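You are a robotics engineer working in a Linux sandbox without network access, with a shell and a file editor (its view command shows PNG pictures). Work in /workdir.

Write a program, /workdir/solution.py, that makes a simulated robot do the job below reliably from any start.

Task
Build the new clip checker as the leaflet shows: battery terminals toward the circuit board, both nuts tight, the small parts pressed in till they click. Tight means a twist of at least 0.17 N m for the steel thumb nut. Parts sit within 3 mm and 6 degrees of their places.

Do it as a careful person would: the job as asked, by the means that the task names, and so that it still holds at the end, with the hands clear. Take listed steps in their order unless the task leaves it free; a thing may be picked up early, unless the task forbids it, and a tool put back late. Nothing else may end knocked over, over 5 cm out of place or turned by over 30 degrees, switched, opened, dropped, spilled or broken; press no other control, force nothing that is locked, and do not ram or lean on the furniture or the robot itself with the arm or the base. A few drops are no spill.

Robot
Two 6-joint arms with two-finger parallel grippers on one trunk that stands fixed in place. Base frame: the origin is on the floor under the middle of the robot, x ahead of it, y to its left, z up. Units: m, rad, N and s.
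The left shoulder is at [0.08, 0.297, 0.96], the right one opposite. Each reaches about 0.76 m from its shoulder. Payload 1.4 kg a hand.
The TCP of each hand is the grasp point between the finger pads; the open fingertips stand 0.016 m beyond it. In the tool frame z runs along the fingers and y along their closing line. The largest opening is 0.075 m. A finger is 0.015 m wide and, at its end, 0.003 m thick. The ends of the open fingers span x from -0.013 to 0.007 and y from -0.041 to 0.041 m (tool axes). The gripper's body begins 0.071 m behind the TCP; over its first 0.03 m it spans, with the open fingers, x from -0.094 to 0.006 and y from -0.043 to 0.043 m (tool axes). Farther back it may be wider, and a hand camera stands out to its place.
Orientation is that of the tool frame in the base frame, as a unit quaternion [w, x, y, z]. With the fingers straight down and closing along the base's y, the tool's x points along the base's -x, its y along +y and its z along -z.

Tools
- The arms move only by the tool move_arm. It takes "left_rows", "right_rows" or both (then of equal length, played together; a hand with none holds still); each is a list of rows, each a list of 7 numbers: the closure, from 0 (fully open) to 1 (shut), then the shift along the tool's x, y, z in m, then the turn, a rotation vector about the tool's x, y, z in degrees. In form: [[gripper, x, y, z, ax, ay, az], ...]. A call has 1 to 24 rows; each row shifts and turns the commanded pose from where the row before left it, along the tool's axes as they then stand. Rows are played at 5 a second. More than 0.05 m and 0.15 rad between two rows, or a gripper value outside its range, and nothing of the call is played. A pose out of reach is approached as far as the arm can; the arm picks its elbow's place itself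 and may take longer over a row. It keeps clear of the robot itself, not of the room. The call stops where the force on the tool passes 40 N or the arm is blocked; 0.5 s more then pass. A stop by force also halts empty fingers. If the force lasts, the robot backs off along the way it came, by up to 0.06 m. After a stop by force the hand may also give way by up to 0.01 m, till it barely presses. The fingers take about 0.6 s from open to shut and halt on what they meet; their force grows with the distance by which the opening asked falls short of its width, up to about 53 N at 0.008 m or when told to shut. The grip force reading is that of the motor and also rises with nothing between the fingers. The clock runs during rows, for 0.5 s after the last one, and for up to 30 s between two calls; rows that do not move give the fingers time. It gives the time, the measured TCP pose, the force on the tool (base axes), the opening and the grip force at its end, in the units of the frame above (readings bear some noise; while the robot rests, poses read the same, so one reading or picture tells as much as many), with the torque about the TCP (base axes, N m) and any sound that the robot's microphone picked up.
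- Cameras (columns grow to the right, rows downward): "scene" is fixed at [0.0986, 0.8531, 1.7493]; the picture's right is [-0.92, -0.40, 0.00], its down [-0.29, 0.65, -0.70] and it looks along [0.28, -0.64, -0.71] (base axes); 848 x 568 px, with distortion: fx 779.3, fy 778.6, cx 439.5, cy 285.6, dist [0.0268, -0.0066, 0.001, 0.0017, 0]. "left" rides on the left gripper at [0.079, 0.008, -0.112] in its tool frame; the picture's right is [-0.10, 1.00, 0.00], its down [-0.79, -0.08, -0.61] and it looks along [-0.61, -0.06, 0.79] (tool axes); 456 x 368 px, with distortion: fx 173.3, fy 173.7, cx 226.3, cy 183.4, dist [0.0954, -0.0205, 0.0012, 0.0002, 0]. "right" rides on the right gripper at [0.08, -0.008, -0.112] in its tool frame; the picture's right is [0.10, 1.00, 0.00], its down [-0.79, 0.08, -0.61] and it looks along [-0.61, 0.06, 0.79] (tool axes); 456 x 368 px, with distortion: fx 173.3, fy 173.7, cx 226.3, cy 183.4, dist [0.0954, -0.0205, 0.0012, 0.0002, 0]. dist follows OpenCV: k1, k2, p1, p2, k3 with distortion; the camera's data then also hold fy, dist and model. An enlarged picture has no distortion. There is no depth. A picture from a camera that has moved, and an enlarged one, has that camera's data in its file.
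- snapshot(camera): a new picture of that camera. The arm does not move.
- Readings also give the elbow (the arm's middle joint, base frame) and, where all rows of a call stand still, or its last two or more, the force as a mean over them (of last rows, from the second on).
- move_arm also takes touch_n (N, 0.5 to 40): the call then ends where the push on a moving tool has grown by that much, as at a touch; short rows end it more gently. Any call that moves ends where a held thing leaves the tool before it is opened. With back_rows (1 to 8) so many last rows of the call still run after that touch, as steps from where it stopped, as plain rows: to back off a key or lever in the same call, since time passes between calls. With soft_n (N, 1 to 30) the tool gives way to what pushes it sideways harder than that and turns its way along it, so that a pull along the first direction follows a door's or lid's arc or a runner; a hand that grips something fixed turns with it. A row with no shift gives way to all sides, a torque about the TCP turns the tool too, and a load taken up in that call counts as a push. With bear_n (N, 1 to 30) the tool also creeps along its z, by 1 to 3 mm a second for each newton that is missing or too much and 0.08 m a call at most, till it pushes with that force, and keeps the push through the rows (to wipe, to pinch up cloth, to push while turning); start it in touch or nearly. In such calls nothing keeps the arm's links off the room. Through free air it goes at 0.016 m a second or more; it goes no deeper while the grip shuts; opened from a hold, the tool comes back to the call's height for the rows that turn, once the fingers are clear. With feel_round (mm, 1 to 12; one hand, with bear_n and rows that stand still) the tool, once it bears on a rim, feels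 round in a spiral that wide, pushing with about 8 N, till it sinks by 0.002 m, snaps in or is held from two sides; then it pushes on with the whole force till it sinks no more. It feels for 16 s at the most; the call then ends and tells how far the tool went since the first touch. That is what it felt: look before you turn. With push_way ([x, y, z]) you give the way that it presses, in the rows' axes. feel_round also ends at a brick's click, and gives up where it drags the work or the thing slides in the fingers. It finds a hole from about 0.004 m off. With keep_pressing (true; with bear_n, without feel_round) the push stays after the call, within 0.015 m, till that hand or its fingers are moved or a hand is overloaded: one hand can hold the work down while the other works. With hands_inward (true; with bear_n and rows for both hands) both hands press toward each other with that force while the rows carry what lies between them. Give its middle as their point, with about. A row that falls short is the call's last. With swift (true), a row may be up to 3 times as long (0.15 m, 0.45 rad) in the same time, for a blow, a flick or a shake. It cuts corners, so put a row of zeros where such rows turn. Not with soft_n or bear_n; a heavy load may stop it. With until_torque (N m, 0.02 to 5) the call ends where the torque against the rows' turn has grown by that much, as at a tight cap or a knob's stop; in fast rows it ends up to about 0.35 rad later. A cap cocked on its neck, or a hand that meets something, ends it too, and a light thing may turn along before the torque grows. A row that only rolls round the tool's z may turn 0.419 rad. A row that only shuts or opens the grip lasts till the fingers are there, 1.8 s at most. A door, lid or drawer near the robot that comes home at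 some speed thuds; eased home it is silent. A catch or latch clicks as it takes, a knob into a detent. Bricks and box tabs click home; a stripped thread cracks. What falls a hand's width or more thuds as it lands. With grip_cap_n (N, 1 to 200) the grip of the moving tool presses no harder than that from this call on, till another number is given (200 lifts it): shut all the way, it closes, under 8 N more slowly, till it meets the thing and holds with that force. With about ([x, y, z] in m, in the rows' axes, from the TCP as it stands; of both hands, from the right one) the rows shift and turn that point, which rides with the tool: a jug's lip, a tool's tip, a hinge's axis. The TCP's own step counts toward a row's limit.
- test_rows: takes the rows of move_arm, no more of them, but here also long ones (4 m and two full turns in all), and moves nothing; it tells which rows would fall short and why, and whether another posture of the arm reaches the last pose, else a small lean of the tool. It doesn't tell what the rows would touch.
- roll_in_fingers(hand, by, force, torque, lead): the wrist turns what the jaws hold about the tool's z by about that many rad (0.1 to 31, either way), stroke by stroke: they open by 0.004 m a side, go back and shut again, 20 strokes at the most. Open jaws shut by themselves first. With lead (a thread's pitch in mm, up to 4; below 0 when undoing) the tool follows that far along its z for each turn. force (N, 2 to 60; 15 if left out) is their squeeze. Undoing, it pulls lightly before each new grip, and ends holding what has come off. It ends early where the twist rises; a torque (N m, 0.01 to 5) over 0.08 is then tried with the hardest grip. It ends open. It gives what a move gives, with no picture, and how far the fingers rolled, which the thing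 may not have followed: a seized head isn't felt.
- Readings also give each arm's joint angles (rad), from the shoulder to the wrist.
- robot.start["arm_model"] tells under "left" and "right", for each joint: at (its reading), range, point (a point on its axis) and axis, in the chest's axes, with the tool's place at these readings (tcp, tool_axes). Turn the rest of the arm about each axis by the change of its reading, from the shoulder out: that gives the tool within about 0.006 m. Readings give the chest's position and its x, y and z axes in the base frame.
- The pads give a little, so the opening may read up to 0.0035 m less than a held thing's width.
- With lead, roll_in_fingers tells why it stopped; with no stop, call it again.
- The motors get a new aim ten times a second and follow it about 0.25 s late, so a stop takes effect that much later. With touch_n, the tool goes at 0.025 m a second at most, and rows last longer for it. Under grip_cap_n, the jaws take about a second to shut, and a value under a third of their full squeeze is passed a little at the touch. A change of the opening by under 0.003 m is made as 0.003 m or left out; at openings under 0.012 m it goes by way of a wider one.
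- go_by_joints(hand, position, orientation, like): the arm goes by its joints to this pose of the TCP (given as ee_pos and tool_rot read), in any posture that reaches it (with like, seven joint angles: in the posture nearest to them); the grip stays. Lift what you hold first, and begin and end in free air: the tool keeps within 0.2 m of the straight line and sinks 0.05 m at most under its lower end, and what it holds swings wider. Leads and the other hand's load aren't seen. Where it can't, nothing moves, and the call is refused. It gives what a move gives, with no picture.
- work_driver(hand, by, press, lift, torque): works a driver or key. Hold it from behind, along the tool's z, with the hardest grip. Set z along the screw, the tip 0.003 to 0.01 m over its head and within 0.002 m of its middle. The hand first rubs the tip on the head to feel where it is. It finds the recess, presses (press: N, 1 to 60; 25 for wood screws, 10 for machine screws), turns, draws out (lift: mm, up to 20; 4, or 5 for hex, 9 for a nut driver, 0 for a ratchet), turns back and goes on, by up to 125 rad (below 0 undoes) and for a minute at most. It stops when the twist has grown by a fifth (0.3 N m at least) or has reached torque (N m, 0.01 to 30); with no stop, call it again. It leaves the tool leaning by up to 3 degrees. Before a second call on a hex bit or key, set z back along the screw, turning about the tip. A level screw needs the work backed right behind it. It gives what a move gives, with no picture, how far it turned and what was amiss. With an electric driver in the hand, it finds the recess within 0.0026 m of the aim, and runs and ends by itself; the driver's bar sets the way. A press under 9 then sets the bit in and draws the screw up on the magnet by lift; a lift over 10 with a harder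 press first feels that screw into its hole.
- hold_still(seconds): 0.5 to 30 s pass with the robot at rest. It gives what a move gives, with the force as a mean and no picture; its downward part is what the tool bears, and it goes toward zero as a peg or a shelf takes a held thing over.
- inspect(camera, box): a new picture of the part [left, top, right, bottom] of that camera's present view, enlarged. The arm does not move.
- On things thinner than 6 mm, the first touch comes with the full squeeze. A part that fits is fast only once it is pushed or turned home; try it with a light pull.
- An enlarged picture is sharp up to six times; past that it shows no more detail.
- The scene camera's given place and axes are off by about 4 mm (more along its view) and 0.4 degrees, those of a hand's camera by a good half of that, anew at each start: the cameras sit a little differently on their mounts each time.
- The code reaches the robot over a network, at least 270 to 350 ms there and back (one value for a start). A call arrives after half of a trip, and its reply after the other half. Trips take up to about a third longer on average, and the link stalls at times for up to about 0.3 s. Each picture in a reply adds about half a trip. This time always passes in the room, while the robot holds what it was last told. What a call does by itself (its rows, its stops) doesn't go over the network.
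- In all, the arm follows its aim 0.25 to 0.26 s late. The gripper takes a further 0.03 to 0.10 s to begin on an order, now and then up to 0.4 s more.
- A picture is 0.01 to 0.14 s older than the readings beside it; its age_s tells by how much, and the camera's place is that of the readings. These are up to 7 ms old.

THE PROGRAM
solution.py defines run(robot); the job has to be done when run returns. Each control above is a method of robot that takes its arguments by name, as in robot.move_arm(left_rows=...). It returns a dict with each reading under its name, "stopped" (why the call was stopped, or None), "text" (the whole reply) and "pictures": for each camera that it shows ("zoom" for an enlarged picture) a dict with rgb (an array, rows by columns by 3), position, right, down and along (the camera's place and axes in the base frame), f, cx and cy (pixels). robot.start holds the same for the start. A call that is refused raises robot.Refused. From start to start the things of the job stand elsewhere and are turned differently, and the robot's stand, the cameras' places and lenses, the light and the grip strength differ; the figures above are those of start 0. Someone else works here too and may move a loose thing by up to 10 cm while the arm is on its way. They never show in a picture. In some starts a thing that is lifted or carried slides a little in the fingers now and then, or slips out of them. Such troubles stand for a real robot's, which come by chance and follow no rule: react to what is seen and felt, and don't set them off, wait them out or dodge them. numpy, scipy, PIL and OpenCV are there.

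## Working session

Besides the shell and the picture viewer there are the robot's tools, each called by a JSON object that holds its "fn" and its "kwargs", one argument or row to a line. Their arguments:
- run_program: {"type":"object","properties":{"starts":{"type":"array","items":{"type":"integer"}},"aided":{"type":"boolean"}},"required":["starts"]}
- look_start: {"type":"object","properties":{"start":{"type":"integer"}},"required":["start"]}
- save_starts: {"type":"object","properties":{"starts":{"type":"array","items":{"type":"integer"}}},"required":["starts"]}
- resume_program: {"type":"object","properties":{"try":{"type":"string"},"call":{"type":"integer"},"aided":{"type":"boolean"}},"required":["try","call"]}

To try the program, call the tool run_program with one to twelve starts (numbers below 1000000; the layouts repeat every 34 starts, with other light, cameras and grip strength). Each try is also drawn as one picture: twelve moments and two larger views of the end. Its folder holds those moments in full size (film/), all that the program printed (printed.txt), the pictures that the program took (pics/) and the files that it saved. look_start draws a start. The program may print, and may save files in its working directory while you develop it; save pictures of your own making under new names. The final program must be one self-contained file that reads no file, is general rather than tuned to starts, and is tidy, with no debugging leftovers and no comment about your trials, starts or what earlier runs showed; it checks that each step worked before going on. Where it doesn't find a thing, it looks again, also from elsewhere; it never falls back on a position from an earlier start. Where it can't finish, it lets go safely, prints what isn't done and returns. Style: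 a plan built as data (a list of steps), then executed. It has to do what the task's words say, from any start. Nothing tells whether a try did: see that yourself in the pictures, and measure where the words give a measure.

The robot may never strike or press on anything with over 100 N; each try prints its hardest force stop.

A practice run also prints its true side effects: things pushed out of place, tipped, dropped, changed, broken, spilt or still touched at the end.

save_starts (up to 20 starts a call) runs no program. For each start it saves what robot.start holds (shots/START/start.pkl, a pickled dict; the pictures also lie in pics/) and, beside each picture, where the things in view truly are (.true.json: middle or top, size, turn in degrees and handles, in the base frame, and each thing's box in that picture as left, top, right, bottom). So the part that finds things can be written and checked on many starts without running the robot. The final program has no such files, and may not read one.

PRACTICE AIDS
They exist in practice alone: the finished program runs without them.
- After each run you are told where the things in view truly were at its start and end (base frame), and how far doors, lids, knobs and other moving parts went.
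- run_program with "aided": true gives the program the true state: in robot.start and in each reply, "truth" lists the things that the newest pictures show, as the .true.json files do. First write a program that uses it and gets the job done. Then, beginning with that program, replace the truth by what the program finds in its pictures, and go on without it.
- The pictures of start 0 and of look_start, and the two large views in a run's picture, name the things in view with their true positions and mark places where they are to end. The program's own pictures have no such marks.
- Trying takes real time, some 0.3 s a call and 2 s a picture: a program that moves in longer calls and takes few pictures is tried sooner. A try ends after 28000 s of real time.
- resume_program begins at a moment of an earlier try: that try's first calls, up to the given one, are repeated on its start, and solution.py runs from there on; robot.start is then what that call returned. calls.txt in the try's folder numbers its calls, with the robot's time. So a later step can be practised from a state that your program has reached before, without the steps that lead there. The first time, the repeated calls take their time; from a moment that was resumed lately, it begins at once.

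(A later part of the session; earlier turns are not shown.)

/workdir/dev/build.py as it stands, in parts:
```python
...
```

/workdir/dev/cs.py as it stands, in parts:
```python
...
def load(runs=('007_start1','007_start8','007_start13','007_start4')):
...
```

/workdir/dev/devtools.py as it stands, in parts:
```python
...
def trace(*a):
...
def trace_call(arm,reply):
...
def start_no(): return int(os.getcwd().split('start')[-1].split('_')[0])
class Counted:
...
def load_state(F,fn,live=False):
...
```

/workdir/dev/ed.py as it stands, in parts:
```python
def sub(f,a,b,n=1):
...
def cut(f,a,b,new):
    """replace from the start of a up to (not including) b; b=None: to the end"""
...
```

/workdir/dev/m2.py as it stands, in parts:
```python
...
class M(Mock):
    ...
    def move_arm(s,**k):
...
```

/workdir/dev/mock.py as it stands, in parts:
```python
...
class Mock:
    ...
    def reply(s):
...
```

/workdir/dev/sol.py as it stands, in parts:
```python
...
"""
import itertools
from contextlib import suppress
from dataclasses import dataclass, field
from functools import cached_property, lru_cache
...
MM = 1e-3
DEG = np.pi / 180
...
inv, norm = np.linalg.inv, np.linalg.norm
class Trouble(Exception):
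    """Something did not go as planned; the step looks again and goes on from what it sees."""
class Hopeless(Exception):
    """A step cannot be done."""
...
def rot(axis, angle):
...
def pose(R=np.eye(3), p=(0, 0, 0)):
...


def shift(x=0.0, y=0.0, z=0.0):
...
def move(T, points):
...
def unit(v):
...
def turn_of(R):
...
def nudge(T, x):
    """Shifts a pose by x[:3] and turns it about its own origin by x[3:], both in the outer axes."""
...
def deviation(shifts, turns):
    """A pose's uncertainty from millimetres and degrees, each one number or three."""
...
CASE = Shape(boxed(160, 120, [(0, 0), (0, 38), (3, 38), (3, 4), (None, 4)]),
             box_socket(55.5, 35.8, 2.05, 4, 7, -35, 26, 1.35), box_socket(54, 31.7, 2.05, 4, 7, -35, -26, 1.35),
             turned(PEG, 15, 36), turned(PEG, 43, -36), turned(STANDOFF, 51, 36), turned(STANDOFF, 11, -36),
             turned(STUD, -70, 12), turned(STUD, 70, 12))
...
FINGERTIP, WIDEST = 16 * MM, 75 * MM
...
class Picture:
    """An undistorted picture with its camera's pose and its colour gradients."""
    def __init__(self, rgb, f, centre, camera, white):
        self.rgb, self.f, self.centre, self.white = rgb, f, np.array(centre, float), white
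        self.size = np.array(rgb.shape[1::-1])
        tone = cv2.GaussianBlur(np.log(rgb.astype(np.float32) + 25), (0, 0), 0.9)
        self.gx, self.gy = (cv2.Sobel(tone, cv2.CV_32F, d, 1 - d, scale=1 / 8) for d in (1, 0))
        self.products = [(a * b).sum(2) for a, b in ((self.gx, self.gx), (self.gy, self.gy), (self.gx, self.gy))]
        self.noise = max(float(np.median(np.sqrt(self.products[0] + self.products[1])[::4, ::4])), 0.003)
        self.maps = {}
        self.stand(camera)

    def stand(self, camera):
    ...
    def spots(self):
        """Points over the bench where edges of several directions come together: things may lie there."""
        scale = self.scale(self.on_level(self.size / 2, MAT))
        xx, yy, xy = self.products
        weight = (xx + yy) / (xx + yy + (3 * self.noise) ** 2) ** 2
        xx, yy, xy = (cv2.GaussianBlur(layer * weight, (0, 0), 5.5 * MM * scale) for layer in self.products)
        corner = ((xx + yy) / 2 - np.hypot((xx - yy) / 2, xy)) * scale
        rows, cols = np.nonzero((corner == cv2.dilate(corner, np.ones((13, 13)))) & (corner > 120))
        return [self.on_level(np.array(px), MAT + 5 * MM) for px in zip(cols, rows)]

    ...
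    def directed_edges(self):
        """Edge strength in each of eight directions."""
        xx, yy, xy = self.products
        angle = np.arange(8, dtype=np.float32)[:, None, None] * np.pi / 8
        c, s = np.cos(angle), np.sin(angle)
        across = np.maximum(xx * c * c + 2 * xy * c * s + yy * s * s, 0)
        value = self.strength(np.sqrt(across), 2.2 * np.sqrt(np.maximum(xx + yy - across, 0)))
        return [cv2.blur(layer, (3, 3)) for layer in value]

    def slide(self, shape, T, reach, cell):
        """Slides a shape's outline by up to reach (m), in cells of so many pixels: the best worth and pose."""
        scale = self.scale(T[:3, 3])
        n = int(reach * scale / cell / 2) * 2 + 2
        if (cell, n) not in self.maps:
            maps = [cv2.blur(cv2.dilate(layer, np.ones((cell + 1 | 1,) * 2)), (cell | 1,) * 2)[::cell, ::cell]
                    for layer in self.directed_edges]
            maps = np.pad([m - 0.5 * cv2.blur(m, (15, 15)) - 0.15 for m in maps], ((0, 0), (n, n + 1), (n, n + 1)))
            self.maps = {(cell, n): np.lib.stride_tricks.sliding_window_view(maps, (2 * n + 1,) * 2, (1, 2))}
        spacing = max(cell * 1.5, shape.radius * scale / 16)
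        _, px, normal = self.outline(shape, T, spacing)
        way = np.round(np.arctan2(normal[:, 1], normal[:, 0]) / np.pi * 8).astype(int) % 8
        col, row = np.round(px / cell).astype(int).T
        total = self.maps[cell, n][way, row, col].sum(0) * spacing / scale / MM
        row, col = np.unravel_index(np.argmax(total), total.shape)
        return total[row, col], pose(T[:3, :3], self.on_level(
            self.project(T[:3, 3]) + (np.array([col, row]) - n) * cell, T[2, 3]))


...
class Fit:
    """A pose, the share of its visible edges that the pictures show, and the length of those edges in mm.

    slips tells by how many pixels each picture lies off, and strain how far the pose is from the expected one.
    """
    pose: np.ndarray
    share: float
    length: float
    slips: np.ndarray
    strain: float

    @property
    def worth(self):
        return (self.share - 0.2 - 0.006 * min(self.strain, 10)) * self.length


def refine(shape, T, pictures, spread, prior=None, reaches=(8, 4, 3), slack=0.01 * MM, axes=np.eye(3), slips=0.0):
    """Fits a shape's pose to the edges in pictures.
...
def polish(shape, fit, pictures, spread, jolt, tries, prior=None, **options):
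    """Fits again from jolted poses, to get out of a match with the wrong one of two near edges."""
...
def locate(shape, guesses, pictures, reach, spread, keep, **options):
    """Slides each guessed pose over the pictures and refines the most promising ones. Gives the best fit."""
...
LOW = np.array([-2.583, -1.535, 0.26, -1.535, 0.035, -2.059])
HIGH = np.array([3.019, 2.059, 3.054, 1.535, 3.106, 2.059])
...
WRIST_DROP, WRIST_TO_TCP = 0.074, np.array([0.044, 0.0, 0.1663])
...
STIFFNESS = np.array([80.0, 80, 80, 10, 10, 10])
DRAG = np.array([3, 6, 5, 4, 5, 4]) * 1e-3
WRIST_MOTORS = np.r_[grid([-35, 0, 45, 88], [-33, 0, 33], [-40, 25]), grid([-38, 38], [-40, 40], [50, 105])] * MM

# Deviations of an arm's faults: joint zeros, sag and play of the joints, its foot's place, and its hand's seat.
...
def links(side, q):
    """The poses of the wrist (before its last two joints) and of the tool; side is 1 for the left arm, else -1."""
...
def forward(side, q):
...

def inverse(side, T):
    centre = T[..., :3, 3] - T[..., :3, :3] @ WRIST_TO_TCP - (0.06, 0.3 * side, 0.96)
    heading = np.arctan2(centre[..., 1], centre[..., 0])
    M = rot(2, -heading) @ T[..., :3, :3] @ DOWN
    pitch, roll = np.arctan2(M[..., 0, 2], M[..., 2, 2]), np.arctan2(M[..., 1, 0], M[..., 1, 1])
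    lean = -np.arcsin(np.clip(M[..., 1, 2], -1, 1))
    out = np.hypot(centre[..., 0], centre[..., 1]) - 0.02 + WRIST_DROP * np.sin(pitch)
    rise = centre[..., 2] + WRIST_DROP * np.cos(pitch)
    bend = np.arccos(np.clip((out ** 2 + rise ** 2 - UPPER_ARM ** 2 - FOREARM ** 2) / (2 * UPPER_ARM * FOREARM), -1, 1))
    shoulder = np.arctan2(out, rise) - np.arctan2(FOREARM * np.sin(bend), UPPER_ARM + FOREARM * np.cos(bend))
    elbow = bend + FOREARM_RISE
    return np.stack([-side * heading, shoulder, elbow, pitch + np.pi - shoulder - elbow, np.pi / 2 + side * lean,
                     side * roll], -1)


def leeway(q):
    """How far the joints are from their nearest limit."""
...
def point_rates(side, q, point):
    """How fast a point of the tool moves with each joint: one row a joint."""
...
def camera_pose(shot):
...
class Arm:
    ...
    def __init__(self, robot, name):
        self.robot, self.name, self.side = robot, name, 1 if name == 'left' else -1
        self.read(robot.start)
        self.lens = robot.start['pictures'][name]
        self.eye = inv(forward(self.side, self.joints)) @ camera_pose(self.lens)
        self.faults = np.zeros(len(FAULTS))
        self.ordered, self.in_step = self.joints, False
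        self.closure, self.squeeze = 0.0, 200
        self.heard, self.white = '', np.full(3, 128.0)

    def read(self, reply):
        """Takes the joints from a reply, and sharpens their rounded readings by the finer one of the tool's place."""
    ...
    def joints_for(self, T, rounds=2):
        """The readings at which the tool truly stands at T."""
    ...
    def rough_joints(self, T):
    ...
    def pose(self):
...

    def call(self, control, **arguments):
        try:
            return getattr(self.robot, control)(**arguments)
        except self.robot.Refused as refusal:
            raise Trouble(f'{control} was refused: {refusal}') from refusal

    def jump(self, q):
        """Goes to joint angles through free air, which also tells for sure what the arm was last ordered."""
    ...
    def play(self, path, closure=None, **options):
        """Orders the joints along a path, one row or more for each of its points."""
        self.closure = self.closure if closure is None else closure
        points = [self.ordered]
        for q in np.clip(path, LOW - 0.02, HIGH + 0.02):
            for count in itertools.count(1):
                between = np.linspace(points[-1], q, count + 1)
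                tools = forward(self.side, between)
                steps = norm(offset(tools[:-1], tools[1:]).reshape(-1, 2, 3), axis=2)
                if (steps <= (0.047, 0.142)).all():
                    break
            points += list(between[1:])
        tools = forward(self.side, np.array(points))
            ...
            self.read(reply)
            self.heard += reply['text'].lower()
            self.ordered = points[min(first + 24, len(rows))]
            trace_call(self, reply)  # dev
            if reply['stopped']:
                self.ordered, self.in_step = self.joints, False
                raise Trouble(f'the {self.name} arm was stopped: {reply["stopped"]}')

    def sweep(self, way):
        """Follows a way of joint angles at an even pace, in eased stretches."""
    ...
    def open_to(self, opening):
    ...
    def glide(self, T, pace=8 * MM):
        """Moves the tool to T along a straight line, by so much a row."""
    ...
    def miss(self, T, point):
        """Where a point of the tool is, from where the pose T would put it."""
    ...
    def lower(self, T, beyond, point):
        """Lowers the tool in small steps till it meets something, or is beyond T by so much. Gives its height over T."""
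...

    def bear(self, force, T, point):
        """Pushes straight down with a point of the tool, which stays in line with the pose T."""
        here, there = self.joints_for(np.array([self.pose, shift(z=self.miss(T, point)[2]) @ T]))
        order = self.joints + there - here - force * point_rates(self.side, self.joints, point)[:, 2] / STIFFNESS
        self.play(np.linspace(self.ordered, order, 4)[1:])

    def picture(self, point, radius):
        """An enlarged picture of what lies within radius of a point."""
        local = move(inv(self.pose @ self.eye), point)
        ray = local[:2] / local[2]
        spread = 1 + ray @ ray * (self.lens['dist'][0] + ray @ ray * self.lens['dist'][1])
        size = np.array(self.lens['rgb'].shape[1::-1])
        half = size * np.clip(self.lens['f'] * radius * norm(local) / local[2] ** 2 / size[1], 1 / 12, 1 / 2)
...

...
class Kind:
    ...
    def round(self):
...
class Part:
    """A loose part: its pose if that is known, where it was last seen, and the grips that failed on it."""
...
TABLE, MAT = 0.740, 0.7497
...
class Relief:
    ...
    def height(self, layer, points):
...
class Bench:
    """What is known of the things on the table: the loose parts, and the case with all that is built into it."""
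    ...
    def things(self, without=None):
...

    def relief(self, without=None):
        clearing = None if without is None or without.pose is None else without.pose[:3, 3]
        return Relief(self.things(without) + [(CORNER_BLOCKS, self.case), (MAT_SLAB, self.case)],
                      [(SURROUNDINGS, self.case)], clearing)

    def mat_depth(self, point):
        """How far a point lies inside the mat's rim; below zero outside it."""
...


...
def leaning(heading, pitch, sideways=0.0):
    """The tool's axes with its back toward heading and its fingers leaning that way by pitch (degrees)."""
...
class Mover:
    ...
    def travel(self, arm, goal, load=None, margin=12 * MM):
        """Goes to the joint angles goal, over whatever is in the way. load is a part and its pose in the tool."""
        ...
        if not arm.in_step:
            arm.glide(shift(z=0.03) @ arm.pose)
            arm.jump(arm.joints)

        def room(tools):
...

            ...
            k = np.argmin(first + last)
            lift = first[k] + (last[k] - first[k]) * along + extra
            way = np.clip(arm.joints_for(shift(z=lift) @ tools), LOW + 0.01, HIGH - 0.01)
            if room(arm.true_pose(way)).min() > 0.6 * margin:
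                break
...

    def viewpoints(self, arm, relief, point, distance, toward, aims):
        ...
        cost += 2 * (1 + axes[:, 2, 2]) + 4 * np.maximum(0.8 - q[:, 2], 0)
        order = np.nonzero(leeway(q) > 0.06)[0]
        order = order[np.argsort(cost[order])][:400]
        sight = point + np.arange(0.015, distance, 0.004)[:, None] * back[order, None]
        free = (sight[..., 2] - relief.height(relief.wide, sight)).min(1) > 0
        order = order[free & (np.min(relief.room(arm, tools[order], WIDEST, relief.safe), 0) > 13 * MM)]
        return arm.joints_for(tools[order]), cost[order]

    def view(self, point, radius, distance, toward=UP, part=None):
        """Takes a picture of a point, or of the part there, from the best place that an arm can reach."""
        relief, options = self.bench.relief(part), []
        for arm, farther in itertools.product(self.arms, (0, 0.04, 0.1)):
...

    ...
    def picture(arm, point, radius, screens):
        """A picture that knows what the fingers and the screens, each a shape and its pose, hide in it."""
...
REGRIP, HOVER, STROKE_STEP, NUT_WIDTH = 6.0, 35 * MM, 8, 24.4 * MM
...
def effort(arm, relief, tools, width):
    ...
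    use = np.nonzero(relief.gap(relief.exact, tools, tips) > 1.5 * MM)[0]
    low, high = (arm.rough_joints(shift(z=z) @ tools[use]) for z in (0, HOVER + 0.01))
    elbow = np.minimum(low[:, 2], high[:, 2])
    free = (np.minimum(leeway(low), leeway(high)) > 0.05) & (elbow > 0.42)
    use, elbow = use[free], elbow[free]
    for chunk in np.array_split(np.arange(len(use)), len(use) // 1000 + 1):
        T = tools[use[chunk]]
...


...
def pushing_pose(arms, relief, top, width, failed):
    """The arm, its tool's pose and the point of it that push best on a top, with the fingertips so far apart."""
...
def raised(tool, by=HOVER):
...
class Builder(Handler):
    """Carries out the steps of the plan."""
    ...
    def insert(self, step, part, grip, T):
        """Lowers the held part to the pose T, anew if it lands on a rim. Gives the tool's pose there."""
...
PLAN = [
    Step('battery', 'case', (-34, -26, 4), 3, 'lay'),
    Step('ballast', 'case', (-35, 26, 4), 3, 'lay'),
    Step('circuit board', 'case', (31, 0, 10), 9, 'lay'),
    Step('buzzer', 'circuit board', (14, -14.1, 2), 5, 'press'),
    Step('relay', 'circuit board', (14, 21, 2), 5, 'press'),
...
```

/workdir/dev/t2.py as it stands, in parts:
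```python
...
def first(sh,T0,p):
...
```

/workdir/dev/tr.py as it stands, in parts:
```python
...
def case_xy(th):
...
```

```bash
cd /workdir/dev; python3 - <<'E'
import sys,pickle; sys.path.insert(0,'/workdir/dev')
from sol import *
np.set_printoptions(precision=3)
S=pickle.load(open('/workdir/cache/17.pkl','rb')); f=S['arms']['left'][0]
for q2,q3,q4 in ((1.052,.679,1.375),(1.012,.656,1.378),(1.109,.576,1.335),(1.061,.56,1.345),(1.14,.513,1.299),(1.162,.483,1.257)):
    q=np.array([.262,q2,q3,q4,1.571,0])+f[:6]; W,T=links(1,q)
    print([ (move(W,np.array(p)*MM)) for p in ((88,0,-40),(88,0,25),(38,0,105))],move(T,np.array([-.094,0,-.066])))
E
ls ../runs/029_start17/film
```

```text
[array([0.627, 0.157, 0.997]), array([0.629, 0.156, 1.062]), array([0.583, 0.168, 1.144])] [0.588 0.168 0.938]
[array([0.626, 0.157, 1.027]), array([0.624, 0.157, 1.092]), array([0.574, 0.17 , 1.171])] [0.591 0.167 0.966]
[array([0.642, 0.153, 1.003]), array([0.638, 0.154, 1.068]), array([0.586, 0.167, 1.145])] [0.608 0.162 0.941]
[array([0.639, 0.153, 1.036]), array([0.632, 0.155, 1.1  ]), array([0.576, 0.169, 1.174])] [0.609 0.162 0.971]
[array([0.651, 0.15 , 1.01 ]), array([0.643, 0.152, 1.075]), array([0.586, 0.167, 1.148])] [0.622 0.159 0.946]
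[array([0.658, 0.149, 1.012]), array([0.647, 0.151, 1.076]), array([0.586, 0.167, 1.147])] [0.632 0.157 0.946]
00_0s.png
01_18s.png
02_34s.png
03_57s.png
04_75s.png
05_92s.png
06_110s.png
07_133s.png
08_158s.png
09_199s.png
10_242s.png
11_274s.png
```

View /workdir/shots/17/pics/000_scene.png

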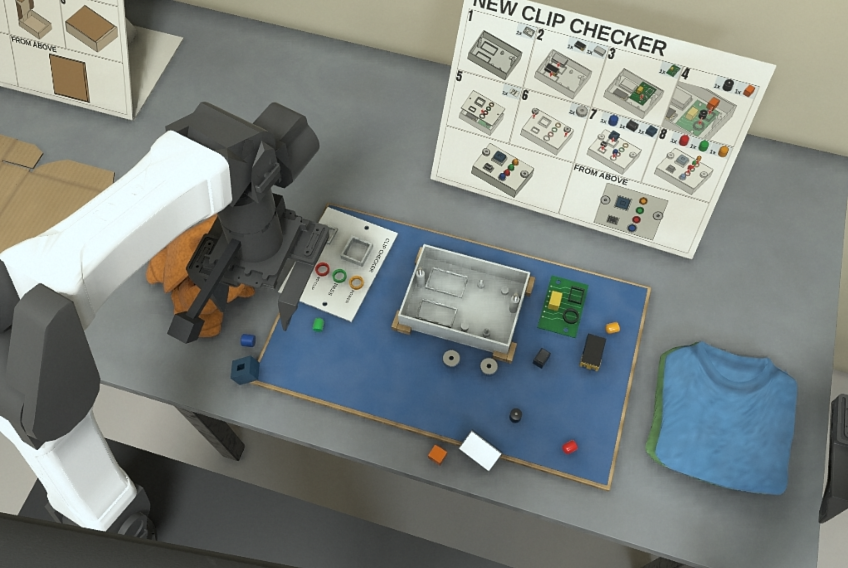

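```bash
cd /workdir; python3 - <<'E'
import pickle,numpy as np,cv2
for s in (4,17):
    m=pickle.load(open(f'/workdir/shots/{s}/start.pkl','rb'))['arm_model']['left']; print(s,np.round(m['range'],3).tolist())
import json
for c in ('scene','left','right'):
    print([ (t['name'],t.get('centre'),t.get('size')) for t in json.load(open(f'shots/17/pics/000_{c}.true.json'))['things'] if t.get('centre',[0,0,0])[2]>0.8])
a=[cv2.imread(f'runs/029_start17/film/{n}.png') for n in ('02_34s','03_57s')]; b=[cv2.imread(f'runs/029_start4/film/'+n) for n in sorted(__import__('os').listdir('runs/029_start4/film'))[3:4]]
l=cv2.imread('shots/17/pics/000_left.png'); l=cv2.resize(l,(640,400))
cv2.imwrite('dev/v.png',np.vstack([np.hstack(a),np.hstack([b[0],l])]))
E
```

```text
4 [[-2.583, 3.019], [-1.536, 2.059], [0.0, 0.0], [0.035, 3.054], [-1.536, 1.536], [0.035, 3.107], [-2.059, 2.059]]
17 [[-2.583, 3.019], [-1.536, 2.059], [0.0, 0.0], [0.035, 3.054], [-1.536, 1.536], [0.035, 3.107], [-2.059, 2.059]]
[]
[]
[]
```

View /workdir/dev/v.png

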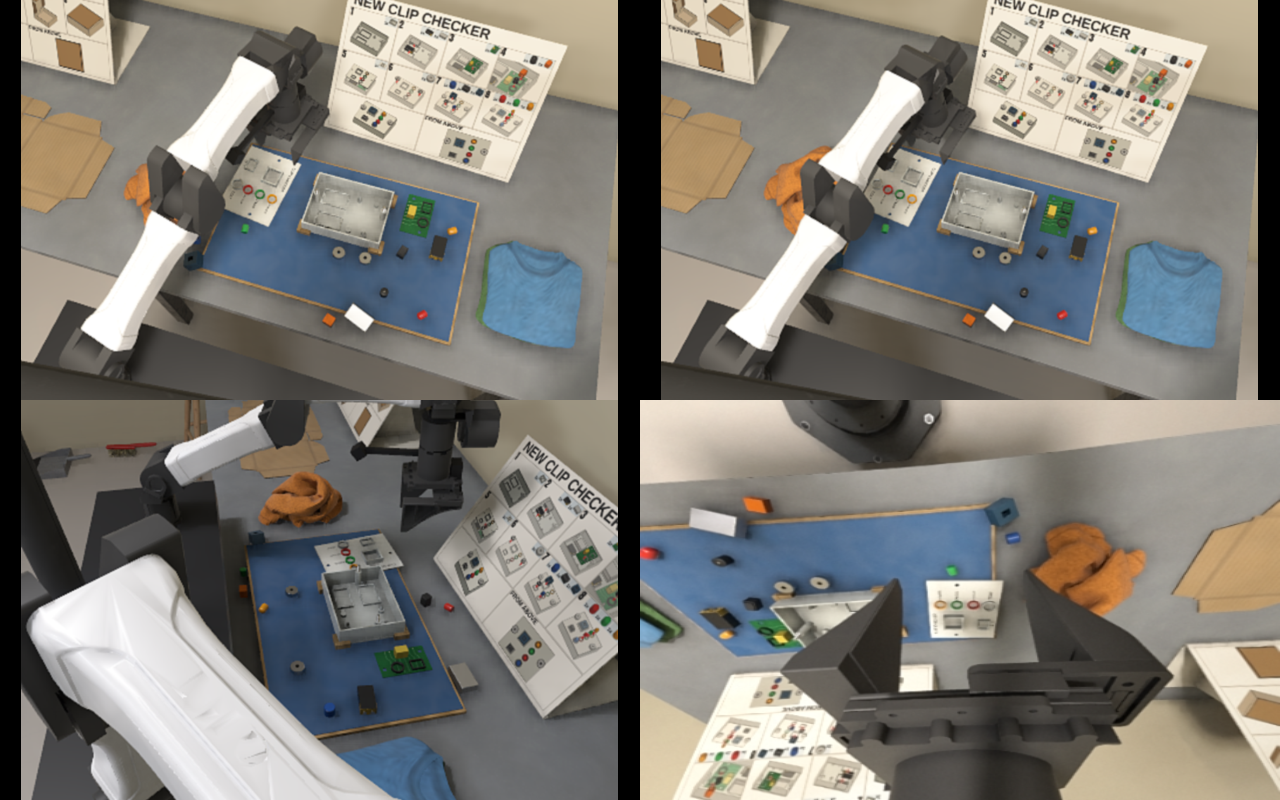

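```bash
cd /workdir/dev; python3 - <<'E'
import sys,pickle; sys.path.insert(0,'/workdir/dev')
from sol import *
np.set_printoptions(precision=4)
for s in range(20):
    S=pickle.load(open(f'/workdir/shots/{s}/start.pkl','rb'))
    out=[]
    for h,side in (('left',1),('right',-1)):
        q=np.delete(S[h+'_joint angles'],2); T=forward(side,q); E=inv(T)@camera_pose(S['pictures'][h])
        out+=[((S[h+'_ee_pos']-T[:3,3])*1e3).round(1),(E[:3,3]*1e3).round(0)]
    print(s,S['chest position'],np.array(S['chest axes'])[0],*out,(E[:3,2]).round(2),S['pictures']['left']['rgb'].shape[:2],round(S['pictures']['left']['f']))
E
```

```text
0 [0.0001, 0.0, 0.96] [1.     0.0004 0.    ] [-0.2  0.1 -0.2] [  81.    9. -112.] [0.6 0.2 0.2] [  80.   -8. -113.] [-0.61  0.06  0.79] (368, 456) 173
1 [-0.0002, -0.0001, 0.96] [1. 0. 0.] [-0.1 -0.3  0.2] [  79.    8. -112.] [ 0.1 -0.  -0.1] [  79.   -7. -113.] [-0.61  0.06  0.79] (368, 456) 173
2 [-0.0001, 0.0002, 0.96] [1. 0. 0.] [-0.3 -0.3 -0.2] [  78.    8. -112.] [0.  0.1 0.6] [  79.   -7. -114.] [-0.61  0.06  0.79] (368, 456) 173
3 [-0.0, 0.0, 0.96] [1. 0. 0.] [-0.  -0.4  0.3] [  79.    7. -112.] [-0.4  0.3  0. ] [  79.   -8. -113.] [-0.61  0.06  0.79] (368, 456) 173
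4 [0.0001, 0.0001, 0.96] [1. 0. 0.] [ 0.2 -0.   0.1] [  79.    7. -112.] [ 0.2 -0.1  0. ] [  78.   -8. -113.] [-0.61  0.06  0.79] (368, 456) 173
5 [0.0001, -0.0001, 0.9601] [1. 0. 0.] [-0.4  0.1  0.2] [  80.    9. -112.] [0.3 0.3 0.2] [  80.   -8. -113.] [-0.61  0.06  0.79] (368, 456) 173
6 [-0.0001, 0.0, 0.9601] [1.     0.0004 0.    ] [-0.2 -0.2  0.1] [  79.    8. -112.] [ 0.3 -0.   0.3] [  79.   -7. -113.] [-0.61  0.06  0.79] (368, 456) 173
7 [0.0002, 0.0002, 0.96] [1.     0.0004 0.    ] [-0.1  0.2  0.2] [  80.    8. -112.] [-0.   0.2  0.1] [  81.   -8. -113.] [-0.61  0.06  0.79] (368, 456) 173
8 [0.0, 0.0001, 0.96] [1.     0.0004 0.    ] [ 0.2  0.1 -0.1] [  81.    8. -112.] [-0.3  0.1  0.1] [  81.   -8. -113.] [-0.61  0.06  0.79] (368, 456) 173
9 [0.0001, 0.0, 0.96] [1. 0. 0.] [ 0.1  0.2 -0.1] [  78.    8. -112.] [-0.   0.4  0.4] [  79.   -7. -114.] [-0.61  0.06  0.79] (368, 456) 173
10 [-0.0, -0.0001, 0.96] [1. 0. 0.] [-0.4 -0.  -0.2] [  79.    7. -111.] [0.1 0.1 0.3] [  79.   -8. -114.] [-0.61  0.06  0.79] (368, 456) 173
11 [0.0001, 0.0, 0.9603] [1.     0.0004 0.    ] [ 0.3 -0.1  0. ] [  79.    7. -112.] [0.3 0.1 0. ] [  78.   -8. -113.] [-0.61  0.06  0.79] (368, 456) 173
12 [0.0001, -0.0001, 0.96] [1.     0.0004 0.    ] [ 0.3 -0.1  0.4] [  80.    8. -112.] [ 0.5 -0.1  0.1] [  81.   -8. -113.] [-0.61  0.06  0.79] (368, 456) 173
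13 [0.0001, -0.0, 0.9601] [1. 0. 0.] [ 0.2 -0.2  0. ] [  80.    7. -112.] [0.1 0.  0.6] [  80.   -9. -113.] [-0.61  0.06  0.79] (368, 456) 173
14 [-0.0001, 0.0, 0.96] [1. 0. 0.] [0.1 0.3 0. ] [  79.    7. -112.] [-0.1 -0.1 -0.3] [  79.   -8. -113.] [-0.61  0.06  0.79] (368, 456) 173
15 [-0.0001, 0.0001, 0.96] [1. 0. 0.] [-0.1 -0.6 -0.6] [  79.    7. -111.] [-0.   0.1  0.1] [  79.   -7. -113.] [-0.61  0.06  0.79] (368, 456) 173
16 [0.0001, 0.0001, 0.96] [1.     0.0004 0.    ] [-0.1  0.3  0.1] [  80.    7. -112.] [-0.3  0.1 -0.3] [  80.   -9. -113.] [-0.61  0.06  0.79] (368, 456) 173
17 [-0.0002, 0.0001, 0.96] [1. 0. 0.] [-0.1 -0.1  0.3] [  80.    7. -112.] [0.1 0.  0.1] [  80.   -8. -113.] [-0.61  0.06  0.79] (368, 456) 173
18 [-0.0, -0.0001, 0.9601] [1. 0. 0.] [ 0.2 -0.4  0.1] [  80.    8. -112.] [-0.2  0.1 -0. ] [  81.   -8. -113.] [-0.61  0.06  0.79] (368, 456) 173
19 [0.0002, 0.0001, 0.96] [1. 0. 0.] [ 0.3 -0.3 -0.1] [  78.    8. -112.] [-0.   0.  -0.1] [  77.   -7. -111.] [-0.61  0.06  0.79] (368, 456) 173
```

```bash
cd /workdir/dev; cat > x_lim.py <<'E'
def run(robot):
    import traceback
    robot=Counted(robot)
    F=Builder(robot,Bench([Part(s.part) for s in PLAN])); load_state(F,f'/workdir/cache/{start_no()}.pkl'); F.active=F.arms[0]
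    arm=F.arms[0]
    def at(elbow,z,head=-15,roll=0,lean=0):
        lo,hi=0.3,0.8
        for _ in range(30):
            r=(lo+hi)/2; T=pose(leaning(head,lean),(0.06+r*np.cos(head*DEG),0.3+r*np.sin(head*DEG),z))
            if inverse(1,T)[2]>elbow: lo=r
            else: hi=r
        return inverse(1,T)+(0,0,0,0,0,roll)
    def attempt(tag,f):
        try: f(); s=''
        except Trouble as t: s=str(t)[20:110]
        trace(tag,'q',arm.joints[1:4],'F',arm.force,'M',arm.moment,'lag',(arm.ordered-arm.joints)[1:4]*1e3,s)
        return not s
    try:
        for z,head,roll,lean in ((0.87,-15,0,0),(0.87,-15,1.5,0),(0.87,-45,0,0),(0.87,50,0,0),(0.85,-15,0,20),(0.95,-15,0,20)):
            F.travel(arm,at(1.0,z,head,roll,lean))
            step=inv(forward(1,arm.ordered))@forward(1,at(0.5,z,head,roll,lean))
            r=robot.test_rows(left_rows=[[0,*step[:3,3].tolist(),*(turn_of(step)/DEG).tolist()]]); trace('test',[l for l in r['text'].split('\n') if not l.startswith(('clock','left_','right_','chest'))])
            attempt(f'out {z} {head} {roll} {lean}',lambda:arm.sweep(np.array([arm.ordered,at(0.5,z,head,roll,lean)])))
            attempt(f' in',lambda:arm.sweep(np.array([arm.ordered,at(1.0,z,head,roll,lean)])))
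        relief=F.bench.relief()
        room=cv2.distanceTransform((abs(relief.exact-MAT)<0.1*MM).astype(np.uint8),cv2.DIST_L2,3)
        cells=np.argwhere(room>22); xy=relief.CORNER+cells*MM; r=norm(xy-(0.06,0.3),axis=1)
        p=xy[np.argmin(abs(r-0.59))]
        a,tool,point=pushing_pose([arm],relief,np.r_[p,MAT+2*MM],6*MM,[])
        trace('press at',p,'q',arm.joints_for(tool),'lean',np.arccos(-tool[2,2])/DEG)
        F.travel(arm,arm.joints_for(raised(tool,25*MM))); arm.open_to(8*MM)
        arm.glide(raised(tool,6*MM),5*MM); arm.lower(tool,8*MM,point)
        for force in (8,12,16,20): attempt(f'press {force}',lambda:arm.bear(force,tool,point))
        J=point_rates(1,arm.joints,point); way=unit(-(J.T/STIFFNESS)@J[:,2]); trace('way',way)
        for n,w in ((24,way),(30,way),(30,way),(30,way),(2,way),(2,way),(2,way)):
            r=robot.move_arm(left_rows=[[arm.closure,0,0,0,0,0,0]]*15,bear_n=n,push_way=(arm.pose[:3,:3].T@w).tolist()); arm.read(r); trace_call(arm,r); trace('bear_n',n,arm.miss(tool,point)*1e3,arm.force,arm.moment)
        arm.in_step=False; arm.ordered=arm.joints
        attempt('up',lambda:arm.glide(raised(arm.pose))); trace(arm.miss(tool,point)*1e3)
        attempt('jump',lambda:arm.jump(arm.joints)); trace(arm.miss(tool,point)*1e3)
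    except Exception: trace(traceback.format_exc())
E
python3 build.py x_lim.py
```

```text
1887 lines
```

{"fn": "run_program", "kwargs": {
  "starts": [17]
}}

```text
start 17: the program ran to its end; ended at 140 s after 51 calls; force stops 0; side effects: none; picture: runs/030_start17/film.png
truly, at the start (base frame, m): ballast block middle [0.306, -0.05, 0.757], turned 71.0 degrees; block battery middle [0.484, -0.163, 0.758], turned 179.0 degrees; circuit board middle [0.547, -0.108, 0.759], turned -90.0 degrees; checker panel middle [0.519, 0.228, 0.757], turned 174.0 degrees; plug-in relay middle [0.286, 0.003, 0.747], turned -168.0 degrees; buzzer middle [0.365, -0.083, 0.758], turned 63.0 degrees; test nest middle [0.318, 0.291, 0.758], turned -66.0 degrees; rocker unit middle [0.456, -0.097, 0.759], turned 163.0 degrees; test key top middle [0.364, 0.309, 0.749], turned -170.0 degrees; orange lamp lens middle [0.53, -0.182, 0.757], turned 32.0 degrees; green lamp lens middle [0.414, 0.22, 0.757], turned -80.0 degrees; red lamp lens middle [0.344, -0.161, 0.757], turned 45.0 degrees; steel thumb nut middle [0.417, 0.023, 0.757], turned 150.0 degrees; steel thumb nut middle [0.421, -0.03, 0.757], turned 171.0 degrees; folded blue t-shirt middle [0.447, -0.349, 0.77], turned -89.0 degrees; orange t-shirt middle [0.461, 0.401, 0.77], its own corners (two of the hem, then the upper outer ends) [[0.407, 0.383, 0.741], [0.419, 0.446, 0.741], [0.448, 0.497, 0.741], [0.507, 0.379, 0.745]], the middle of its top edge [0.45, 0.454, 0.771], 21% lying open
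truly, at the end (base frame, m): ballast block middle [0.306, -0.05, 0.756], turned 71.0 degrees; block battery middle [0.484, -0.163, 0.758], turned 179.0 degrees; circuit board middle [0.547, -0.108, 0.759], turned -90.0 degrees; checker panel middle [0.519, 0.228, 0.757], turned 174.0 degrees; plug-in relay middle [0.286, 0.003, 0.747], turned -168.0 degrees; buzzer middle [0.365, -0.083, 0.758], turned 63.0 degrees; test nest middle [0.318, 0.291, 0.758], turned -66.0 degrees; rocker unit middle [0.456, -0.097, 0.759], turned 163.0 degrees; test key top middle [0.364, 0.309, 0.749], turned -170.0 degrees; orange lamp lens middle [0.531, -0.182, 0.757], turned 32.0 degrees; green lamp lens middle [0.414, 0.22, 0.757], turned -80.0 degrees; red lamp lens middle [0.344, -0.161, 0.757], turned 45.0 degrees; steel thumb nut middle [0.417, 0.023, 0.757], turned 150.0 degrees; steel thumb nut middle [0.421, -0.03, 0.757], turned 171.0 degrees; folded green t-shirt middle [0.453, -0.344, 0.75], turned -91.0 degrees; folded blue t-shirt middle [0.447, -0.349, 0.77], turned -89.0 degrees
truly, parts that move: sample box right lid wing turns from 90 (shut) to 0 (open) degrees: 0 at the start, 0 to 0 on the way, 0 at the end; sample box lid flap turns from 90 (shut) to 0 (open) degrees: 0 at the start, 0 to 0 on the way, 0 at the end; sample box lid turns from 90 (shut) to 0 (open) degrees: 0 at the start, 0 to 0 on the way, 0 at the end
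```

```bash
cd /workdir; grep -v "lower \|TEXT \['stops so far[^']*'\] None" runs/030_start17/log.txt | cut -d']' -f2- | tr -s ' ' | sed 's/(the readings.*//' | cut -c1-330
```

```text
 test ['every row is in reach']
 out 0.87 -15 0 0 q [1.14 0.53 1.3 ] F [-3.9 1.1 -5. ] M [-0.29 -1.07 -0.04] lag [ 9.22 -25.36 195.68] 
 in q [0.89 0.98 1.26] F [ 7.4 -1.9 0.9] M [-0.01 0.07 0. ] lag [-5.52 15.87 -3.93] 
 test ['every row is in reach']
 out 0.87 -15 1.5 0 q [1.12 0.55 1.32] F [-11.8 2.6 -4.1] M [-0.28 -0.96 -0.02] lag [ 24.07 -51.95 176.65] 
 in q [0.89 1. 1.26] F [ 7.2 -2. 1.2] M [0. 0.05 0.01] lag [-4.14 1.59 -1.83] 
 test ['every row is in reach']
 out 0.87 -45 0 0 q [1.14 0.51 1.36] F [-6.1 7.1 -4. ] M [-0.62 -0.59 0.01] lag [ 2.41 -11.14 134.87] 
 in q [0.89 0.99 1.27] F [ 2.2 -3. 0. ] M [0.01 0.04 0.03] lag [-12.98 8.56 -11.98] 
 test ['every row is in reach']
 out 0.87 50 0 0 q [1.14 0.5 1.37] F [-4. -5. -2.9] M [ 0.63 -0.51 -0.02] lag [ 1.28 2.83 123.13] 
 in q [0.9 0.99 1.27] F [2.2 3.5 1.1] M [-0.03 0.05 -0.03] lag [-16.03 14.36 -13. ] 
 test ['every row is in reach']
 out 0.85 -15 0 20 q [1.16 0.56 1.08] F [-8.5 3.3 -0.4] M [ 0.02 -0.03 0. ] lag [ 29.67 -57.31 28.22] 
 in q [0.93 1. 0.87] F [ 9.4 -1.7 -0.3] M [0. 0.06 0.01] lag [-6.83 2.69 -5.15] 
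 test ['every row is in reach']
 out 0.95 -15 0 20 q [0.96 0.52 1.3 ] F [-7.6 2.7 -1.5] M [-0.01 -0.05 0.01] lag [ 15.54 -18.42 14.24] 
 in q [0.71 0.99 1.1 ] F [ 3.6 -1.3 0.5] M [-0.02 0.01 -0.02] lag [-9.76 8.58 -8.34] 
 press at [ 0.41 -0.17] q [0.99 1.22 0.75 0.64 1.85 0.57] lean 30.0
 press 8 q [1.23 0.76 0.64] F [ 5. -7.7 7.2] M [0.08 0.03 0.02] lag [56.12 28.05 82.28] 
 press 12 q [1.23 0.76 0.64] F [-1.1 -0.9 12.2] M [ 0.12 -0.02 -0.01] lag [ 89.37 41.22 108.38] 
 press 16 q [1.23 0.76 0.64] F [ 2.4 -4.9 16.7] M [0.12 0.08 0. ] lag [118.96 61.9 135.13] 
 press 20 q [1.23 0.77 0.63] F [ 3.8 -5.3 18.6] M [ 0.16 0.09 -0.03] lag [150.31 70. 168.78] 
 way [-0.36 0.48 -0.8 ]
 TEXT ['stops so far: 1', 'stopped in row 13 (left hand): the arm was blocked (hand on something outside); the commanded pose is now the measured one'] stopped in row 13 (left hand): the arm was blocked (hand on something outside); the commanded pose is now the measured one
 bear_n 24 [-1.87 -3.66 2.76] [ 1.55 -4.49 22.56] [-0.05 -0.05 0.04]
 bear_n 30 [ -1.19 -15.33 -2.68] [ 0.62 -2.11 10.4 ] [ 0.2 -0.09 0.03]
 TEXT ['stops so far: 2', 'stopped in row 15 (left hand): the arm was blocked (hand on something outside); the commanded pose is now the measured one'] stopped in row 15 (left hand): the arm was blocked (hand on something outside); the commanded pose is now the measured one
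 bear_n 30 [ 5.11 -21.63 4.3 ] [ 2.61 -3.72 14. ] [ 0.16 0.27 -0.14]
 bear_n 30 [ -5.94 -29.22 18.1 ] [ 0.9 5.23 21.21] [ 3.53 4.28 -1.51]
 bear_n 2 [ -0.53 -28.04 6.59] [-2.6 10.51 18.26] [ 1.28 1.67 -0.7 ]
 bear_n 2 [ 1.28 -28.04 1.92] [-1.45 7.03 11.06] [ 0.92 1.36 -0.56]
 bear_n 2 [ 2.39 -27.98 2.19] [-1.84 6.72 8.19] [ 0.49 0.69 -0.35]
 up q [ 0.91 1.7 -0.54] F [-0.1 -2.3 -0.6] M [-0.02 -0.01 0.05] lag [-51.28 4.7 -0.53] 
 [ -0.48 -10.18 6.78]
 jump q [ 0.91 1.7 -0.55] F [-0.4 0. -2.7] M [-0.03 -0.01 -0.07] lag [ 0.2 -1.23 4.33] 
 [ -1.78 -11.77 7.84]
```

```bash
cd /workdir/dev
cat > t36.py <<'E'
from sv import *
E=[]
for s in range(20):
    S=pickle.load(open(f'/workdir/shots/{s}/start.pkl','rb')); c=S['pictures']['scene']; xy=np.array(tr.case_xy(tr.things(s)))
    K=np.array([[c['f'],0,c['cx']],[0,c.get('fy',c['f']),c['cy']],[0,0,1]]); K2=K.copy(); K2[1,1]=K2[0,0]; K2[:2]*=2; K2[:2,2]+=0.5
    m=cv2.initUndistortRectifyMap(K,np.array(c['dist']),None,K2,(c['rgb'].shape[1]*2,c['rgb'].shape[0]*2),cv2.CV_32FC1)
    p=Picture(cv2.remap(c['rgb'],*m,cv2.INTER_CUBIC),K2[0,0],K2[:2,2],camera_pose(c),np.full(3,128.))
    T=pose(rot(2,-np.pi/2),[xy[0]+0.01,xy[1]-0.008,MAT]); sp=deviation((15,15,0.01),(0.5,0.5,1))
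    fit=locate(CASE,[T],[p],0.04,sp,1); fit=polish(CASE,fit,[p],sp,deviation((2,2,0),0.3),6)
    e=(fit.pose[:2,3]-xy)*1e3; print(s,np.round(c['position'],2),f'{fit.share:.2f} {fit.length:.0f}',e.round(1),round((fit.pose[2,3]-MAT)*1e3,1))
    if fit.share>0.3: E.append(e)
print(np.sqrt(np.mean(np.square(E),0)),len(E))
E
python3 t36.py
```

```text
0 [0.1  0.85 1.75] 0.42 2876 [ 2.7 -1.8] 0.0
1 [ 0.2  -0.22  1.79] 0.54 3506 [ 5.4 -1.6] 0.0
2 [0.1  0.71 1.52] 0.22 2853 [ 0.3 -4.2] 0.0
3 [ 0.24 -0.97  1.57] 0.48 2725 [-5.7 -9.1] 0.0
4 [ 0.2  -0.6   1.45] 0.49 2945 [-10.7   7.3] 0.0
5 [0.43 0.63 1.42] 0.48 2790 [-0.2  1.3] -0.0
6 [ 0.34 -0.59  1.57] 0.50 3132 [-4.3 -8.8] -0.0
7 [ 0.22 -0.65  1.46] 0.52 2992 [0.8 7.5] 0.0
8 [0.25 0.84 1.46] 0.32 2692 [ 9.2 -7.3] 0.0
9 [0.12 0.83 1.34] 0.38 2300 [-8.2 19.4] -0.0
10 [0.21 0.31 1.74] 0.14 3492 [-10.1   6. ] 0.0
11 [0.08 0.7  1.37] 0.41 2553 [ 14.6 -13.1] 0.0
12 [ 0.2  -0.23  1.74] 0.41 3536 [4.2 4.6] 0.0
13 [ 0.12 -0.57  1.36] 0.44 2885 [ 2.2 17.5] 0.0
14 [ 0.34 -0.61  1.47] 0.55 2954 [ 5.  10.3] 0.0
15 [ 0.21 -0.61  1.54] 0.36 3212 [8.6 6.9] 0.0
16 [ 0.22 -0.42  1.72] 0.50 3444 [12.   5.9] 0.0
17 [ 0.03 -0.08  1.78] 0.56 3509 [ 2.1 -1.2] 0.0
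18 [ 0.27 -0.06  1.81] 0.37 3557 [-0.   6.5] 0.0
19 [0.15 0.61 1.45] 0.60 2823 [8.1 4. ] -0.0
[7.08 8.99] 18
```

```bash
cd /workdir/dev; cat ed.py; cp -r src /tmp/src_028; cat > /tmp/e1.py <<'E'
import sys; sys.path.insert(0,'/workdir/dev')
from ed import *
# ---- pictures: less memory
sub('c_',"""        self.products = [(a * b).sum(2) for a, b in ((self.gx, self.gx), (self.gy, self.gy), (self.gx, self.gy))]
        self.noise = max(float(np.median(np.sqrt(self.products[0] + self.products[1])[::4, ::4])), 0.003)
        self.maps = {}
        self.stand(camera)
""","""        self.noise = max(float(np.median(np.sqrt(sum(self.products()[:2]))[::4, ::4])), 0.003)
        self.maps = {}
        self.stand(camera)

    def products(self):
        return [(a * b).sum(2) for a, b in ((self.gx, self.gx), (self.gy, self.gy), (self.gx, self.gy))]
""")
sub('c_',"""        xx, yy, xy = self.products
        weight""","""        xx, yy, xy = self.products()
        weight""")
sub('c_',"for layer in self.products)","for layer in (xx, yy, xy))")
sub('c_',"""        xx, yy, xy = self.products
        angle""","""        xx, yy, xy = self.products()
        angle""")
sub('c_','"""Edge strength in each of eight directions."""','"""Edge strength in each of eight directions, from 0 to 255."""')
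sub('c_',"return [cv2.blur(layer, (3, 3)) for layer in value]","return [(255 * cv2.blur(layer, (3, 3))).astype(np.uint8) for layer in value]")
sub('c_',"""                    for layer in self.directed_edges]
            maps = np.pad([m - 0.5 * cv2.blur(m, (15, 15)) - 0.15 for m in maps], ((0, 0), (n, n + 1), (n, n + 1)))
""","""                    for layer in self.directed_edges]
            maps = [m - 0.5 * cv2.blur(m, (15, 15)) - 0.15 for m in np.float32(maps) / 255]
            maps = np.pad(maps, ((0, 0), (n, n + 1), (n, n + 1)))
""")
# ---- arm
sub('d_',"DRAG = np.array([3, 6, 5, 4, 5, 4]) * 1e-3\n","DRAG = np.array([3, 6, 5, 4, 5, 4]) * 1e-3\nMOST_LAG, REACH_RESERVE = 0.155, 7 * MM\n")
sub('d_',"def inverse(side, T):\n",'def inverse(side, T, farther=0.0):\n    """The joint angles for a pose of the tool, or for one that lies farther out from the shoulder."""\n')
sub('d_',"- 0.02 + WRIST_DROP * np.sin(pitch)\n    rise = centre","+ farther - 0.02 + WRIST_DROP * np.sin(pitch)\n    rise = centre")
sub('d_',"""        self.heard, self.white = '', np.full(3, 128.0)
""","""        self.sounds, self.stops, self.white = [], 0, np.full(3, 128.0)
""")
sub('d_',"""    @property
    def pose(self):""","""    def leeway(self, T):
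        \"\"\"How far the joints stay from their limits at T, both as they are read and as they may truly be.\"\"\"
        read = self.rough_joints(T)
        true = inverse(self.side, T, REACH_RESERVE)
        return np.minimum(np.minimum(leeway(read), read[..., 2] - 0.37), leeway(true) + 0.04 * (true[..., 2] > LOW[2]))

    def lifted(self, tools, lift):
        \"\"\"Joint angles for poses raised by lift; the tool leans outward where it would else be out of reach.\"\"\"
        tools = shift(z=lift) @ tools
        for _ in range(20):
            q = inverse(self.side, tools, REACH_RESERVE + 3 * MM)
            short = (q[:, 2] < 0.45) | (q[:, 3] > HIGH[3] - 0.02)
            axis = rot(2, -self.side * q[:, 0])[..., 1]
            tools = nudge(tools, np.c_[0 * axis, -1.5 * DEG * axis] * short[:, None])
        return np.clip(self.joints_for(tools), LOW + 0.01, HIGH - 0.01)

    @property
    def pose(self):""")
sub('d_',"""    def call(self, control""","""    @property
    def snapped(self):
        \"\"\"Whether a part was heard to snap in, and not to pop out again.\"\"\"
        return [sound for sound in self.sounds if sound in ('snap', 'pop')][-1:] == ['snap']

    def call(self, control""")
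sub('d_',"""            self.heard += reply['text'].lower()
""","""            self.sounds += re.findall(r'\\w+', ' '.join(re.findall('heard:(.*)', reply['text'])))
""")
sub('d_',"""            if reply['stopped']:
                self.ordered, self.in_step = self.joints, False
                raise Trouble(f'the {self.name} arm was stopped: {reply["stopped"]}')
""","""            gave_way = (self.ordered - self.joints)[1] > 0.9 * MOST_LAG and self.force[2] < 12
            self.stops = self.stops + 1 if reply['stopped'] else 0
            if reply['stopped'] or gave_way:
                self.ordered, self.in_step = self.joints, False
                if self.stops > 6:
                    raise Hopeless(f'the {self.name} arm is stuck')
                raise Trouble(f'the {self.name} arm was stopped: {reply["stopped"] or "it gave way"}')
""")
cut('d_',"    def bear(self","    def picture(self","""    def bear(self, force, T, point):
        \"\"\"Pushes straight down with a point of the tool, which stays in line with the pose T.

        More force than the shoulder holds for long is given for a moment only.
        \"\"\"
        here, there = self.joints_for(np.array([self.pose, shift(z=self.miss(T, point)[2]) @ T]))
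        rest, give = self.joints + there - here, -point_rates(self.side, self.joints, point)[:, 2] / STIFFNESS
        lasting = min(force, MOST_LAG / give[1])
        path = np.linspace(self.ordered, rest + lasting * give, 4)[1:]
        self.play(np.r_[path, [rest + force * give] * 2, path[-1:], path[-1:]] if force > lasting else path)

""")
sub('a_',"import itertools\n","import itertools\nimport re\n")
# ---- travel and views
sub('e_',"""    def relief(self, without=None):
        clearing = None if without is None or without.pose is None else without.pose[:3, 3]
""","""    def relief(self, without=None, clearing=None):
        if without is not None and without.pose is not None:
            clearing = without.pose[:3, 3]
""")
sub('e_',"""    def mat_depth(self, point):""","""    def over_case(self, point):
        return bool((abs(move(inv(self.case), point)[:2]) < CASE.high[:2]).all())

    def mat_depth(self, point):""")
sub('f_',"""            arm.glide(shift(z=0.03) @ arm.pose)
            arm.jump(arm.joints)
""","""            arm.sweep(np.r_[[arm.joints], arm.lifted(arm.pose[None], 0.03)])
            arm.jump(arm.joints)
""")
sub('f_',"""            lift = first[k] + (last[k] - first[k]) * along + extra
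            way = np.clip(arm.joints_for(shift(z=lift) @ tools), LOW + 0.01, HIGH - 0.01)
""","""            way = arm.lifted(tools, first[k] + (last[k] - first[k]) * along + extra)
""")
sub('f_',"""        order = np.nonzero(leeway(q) > 0.06)[0]
        order = order[np.argsort(cost[order])][:400]
        sight = point + np.arange(0.015, distance, 0.004)[:, None] * back[order, None]
        free = (sight[..., 2] - relief.height(relief.wide, sight)).min(1) > 0
        order = order[free & (np.min(relief.room(arm, tools[order], WIDEST, relief.safe), 0) > 13 * MM)]
        return arm.joints_for(tools[order]), cost[order]
""","""        order = np.nonzero(arm.leeway(tools) > 0.06)[0]
        order = order[np.argsort(cost[order])][:400]
        order = order[np.min(relief.room(arm, tools[order], WIDEST, relief.safe), 0) > 13 * MM]
        sight = point + np.arange(0.015, distance, 0.004)[:, None] * back[order, None]
        for layer, fine in ((relief.wide, 10), (relief.exact, 30)):
            cost[order] += fine * (sight[..., 2] < relief.height(layer, sight)).any(1)
        order = order[np.argsort(cost[order])]
        return arm.joints_for(tools[order]), cost[order]
""")
sub('f_',"relief, options = self.bench.relief(part), []","relief, options = self.bench.relief(part, point), []")
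sub('h_',"""    low, high = (arm.rough_joints(shift(z=z) @ tools[use]) for z in (0, HOVER + 0.01))
    elbow = np.minimum(low[:, 2], high[:, 2])
    free = (np.minimum(leeway(low), leeway(high)) > 0.05) & (elbow > 0.42)
    use, elbow = use[free], elbow[free]
""","""    for z in (0, HOVER):
        use = use[arm.leeway(shift(z=z) @ tools[use]) > 0.05]
    elbow = inverse(arm.side, shift(z=HOVER) @ tools[use])[:, 2]
""")
E
python3 /tmp/e1.py; grep -n "clearing" src/*.py
```

```text
def sub(f,a,b,n=1):
    f='/workdir/dev/src/'+[x for x in __import__('os').listdir('/workdir/dev/src') if x.startswith(f)][0]
    s=open(f).read(); assert s.count(a)>=1,(f,a); open(f,'w').write(s.replace(a,b,n))
def cut(f,a,b,new):
    """replace from the start of a up to (not including) b; b=None: to the end"""
    f='/workdir/dev/src/'+[x for x in __import__('os').listdir('/workdir/dev/src') if x.startswith(f)][0]
    s=open(f).read(); i=s.index(a); j=len(s) if b is None else s.index(b,i+1); open(f,'w').write(s[:i]+new+s[j:])
src/e_bench.py:140:    def __init__(self, things, surroundings=(), clearing=None):
src/e_bench.py:141:        """clearing is a point round which the surroundings are known to leave the table bare."""
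src/e_bench.py:144:        if clearing is not None:
src/e_bench.py:145:            cv2.circle(self.exact, self.cells(clearing)[::-1].tolist(), 32, TABLE, -1)
src/e_bench.py:196:    def relief(self, without=None, clearing=None):
src/e_bench.py:198:            clearing = without.pose[:3, 3]
src/e_bench.py:200:                      [(SURROUNDINGS, self.case)], clearing)
```

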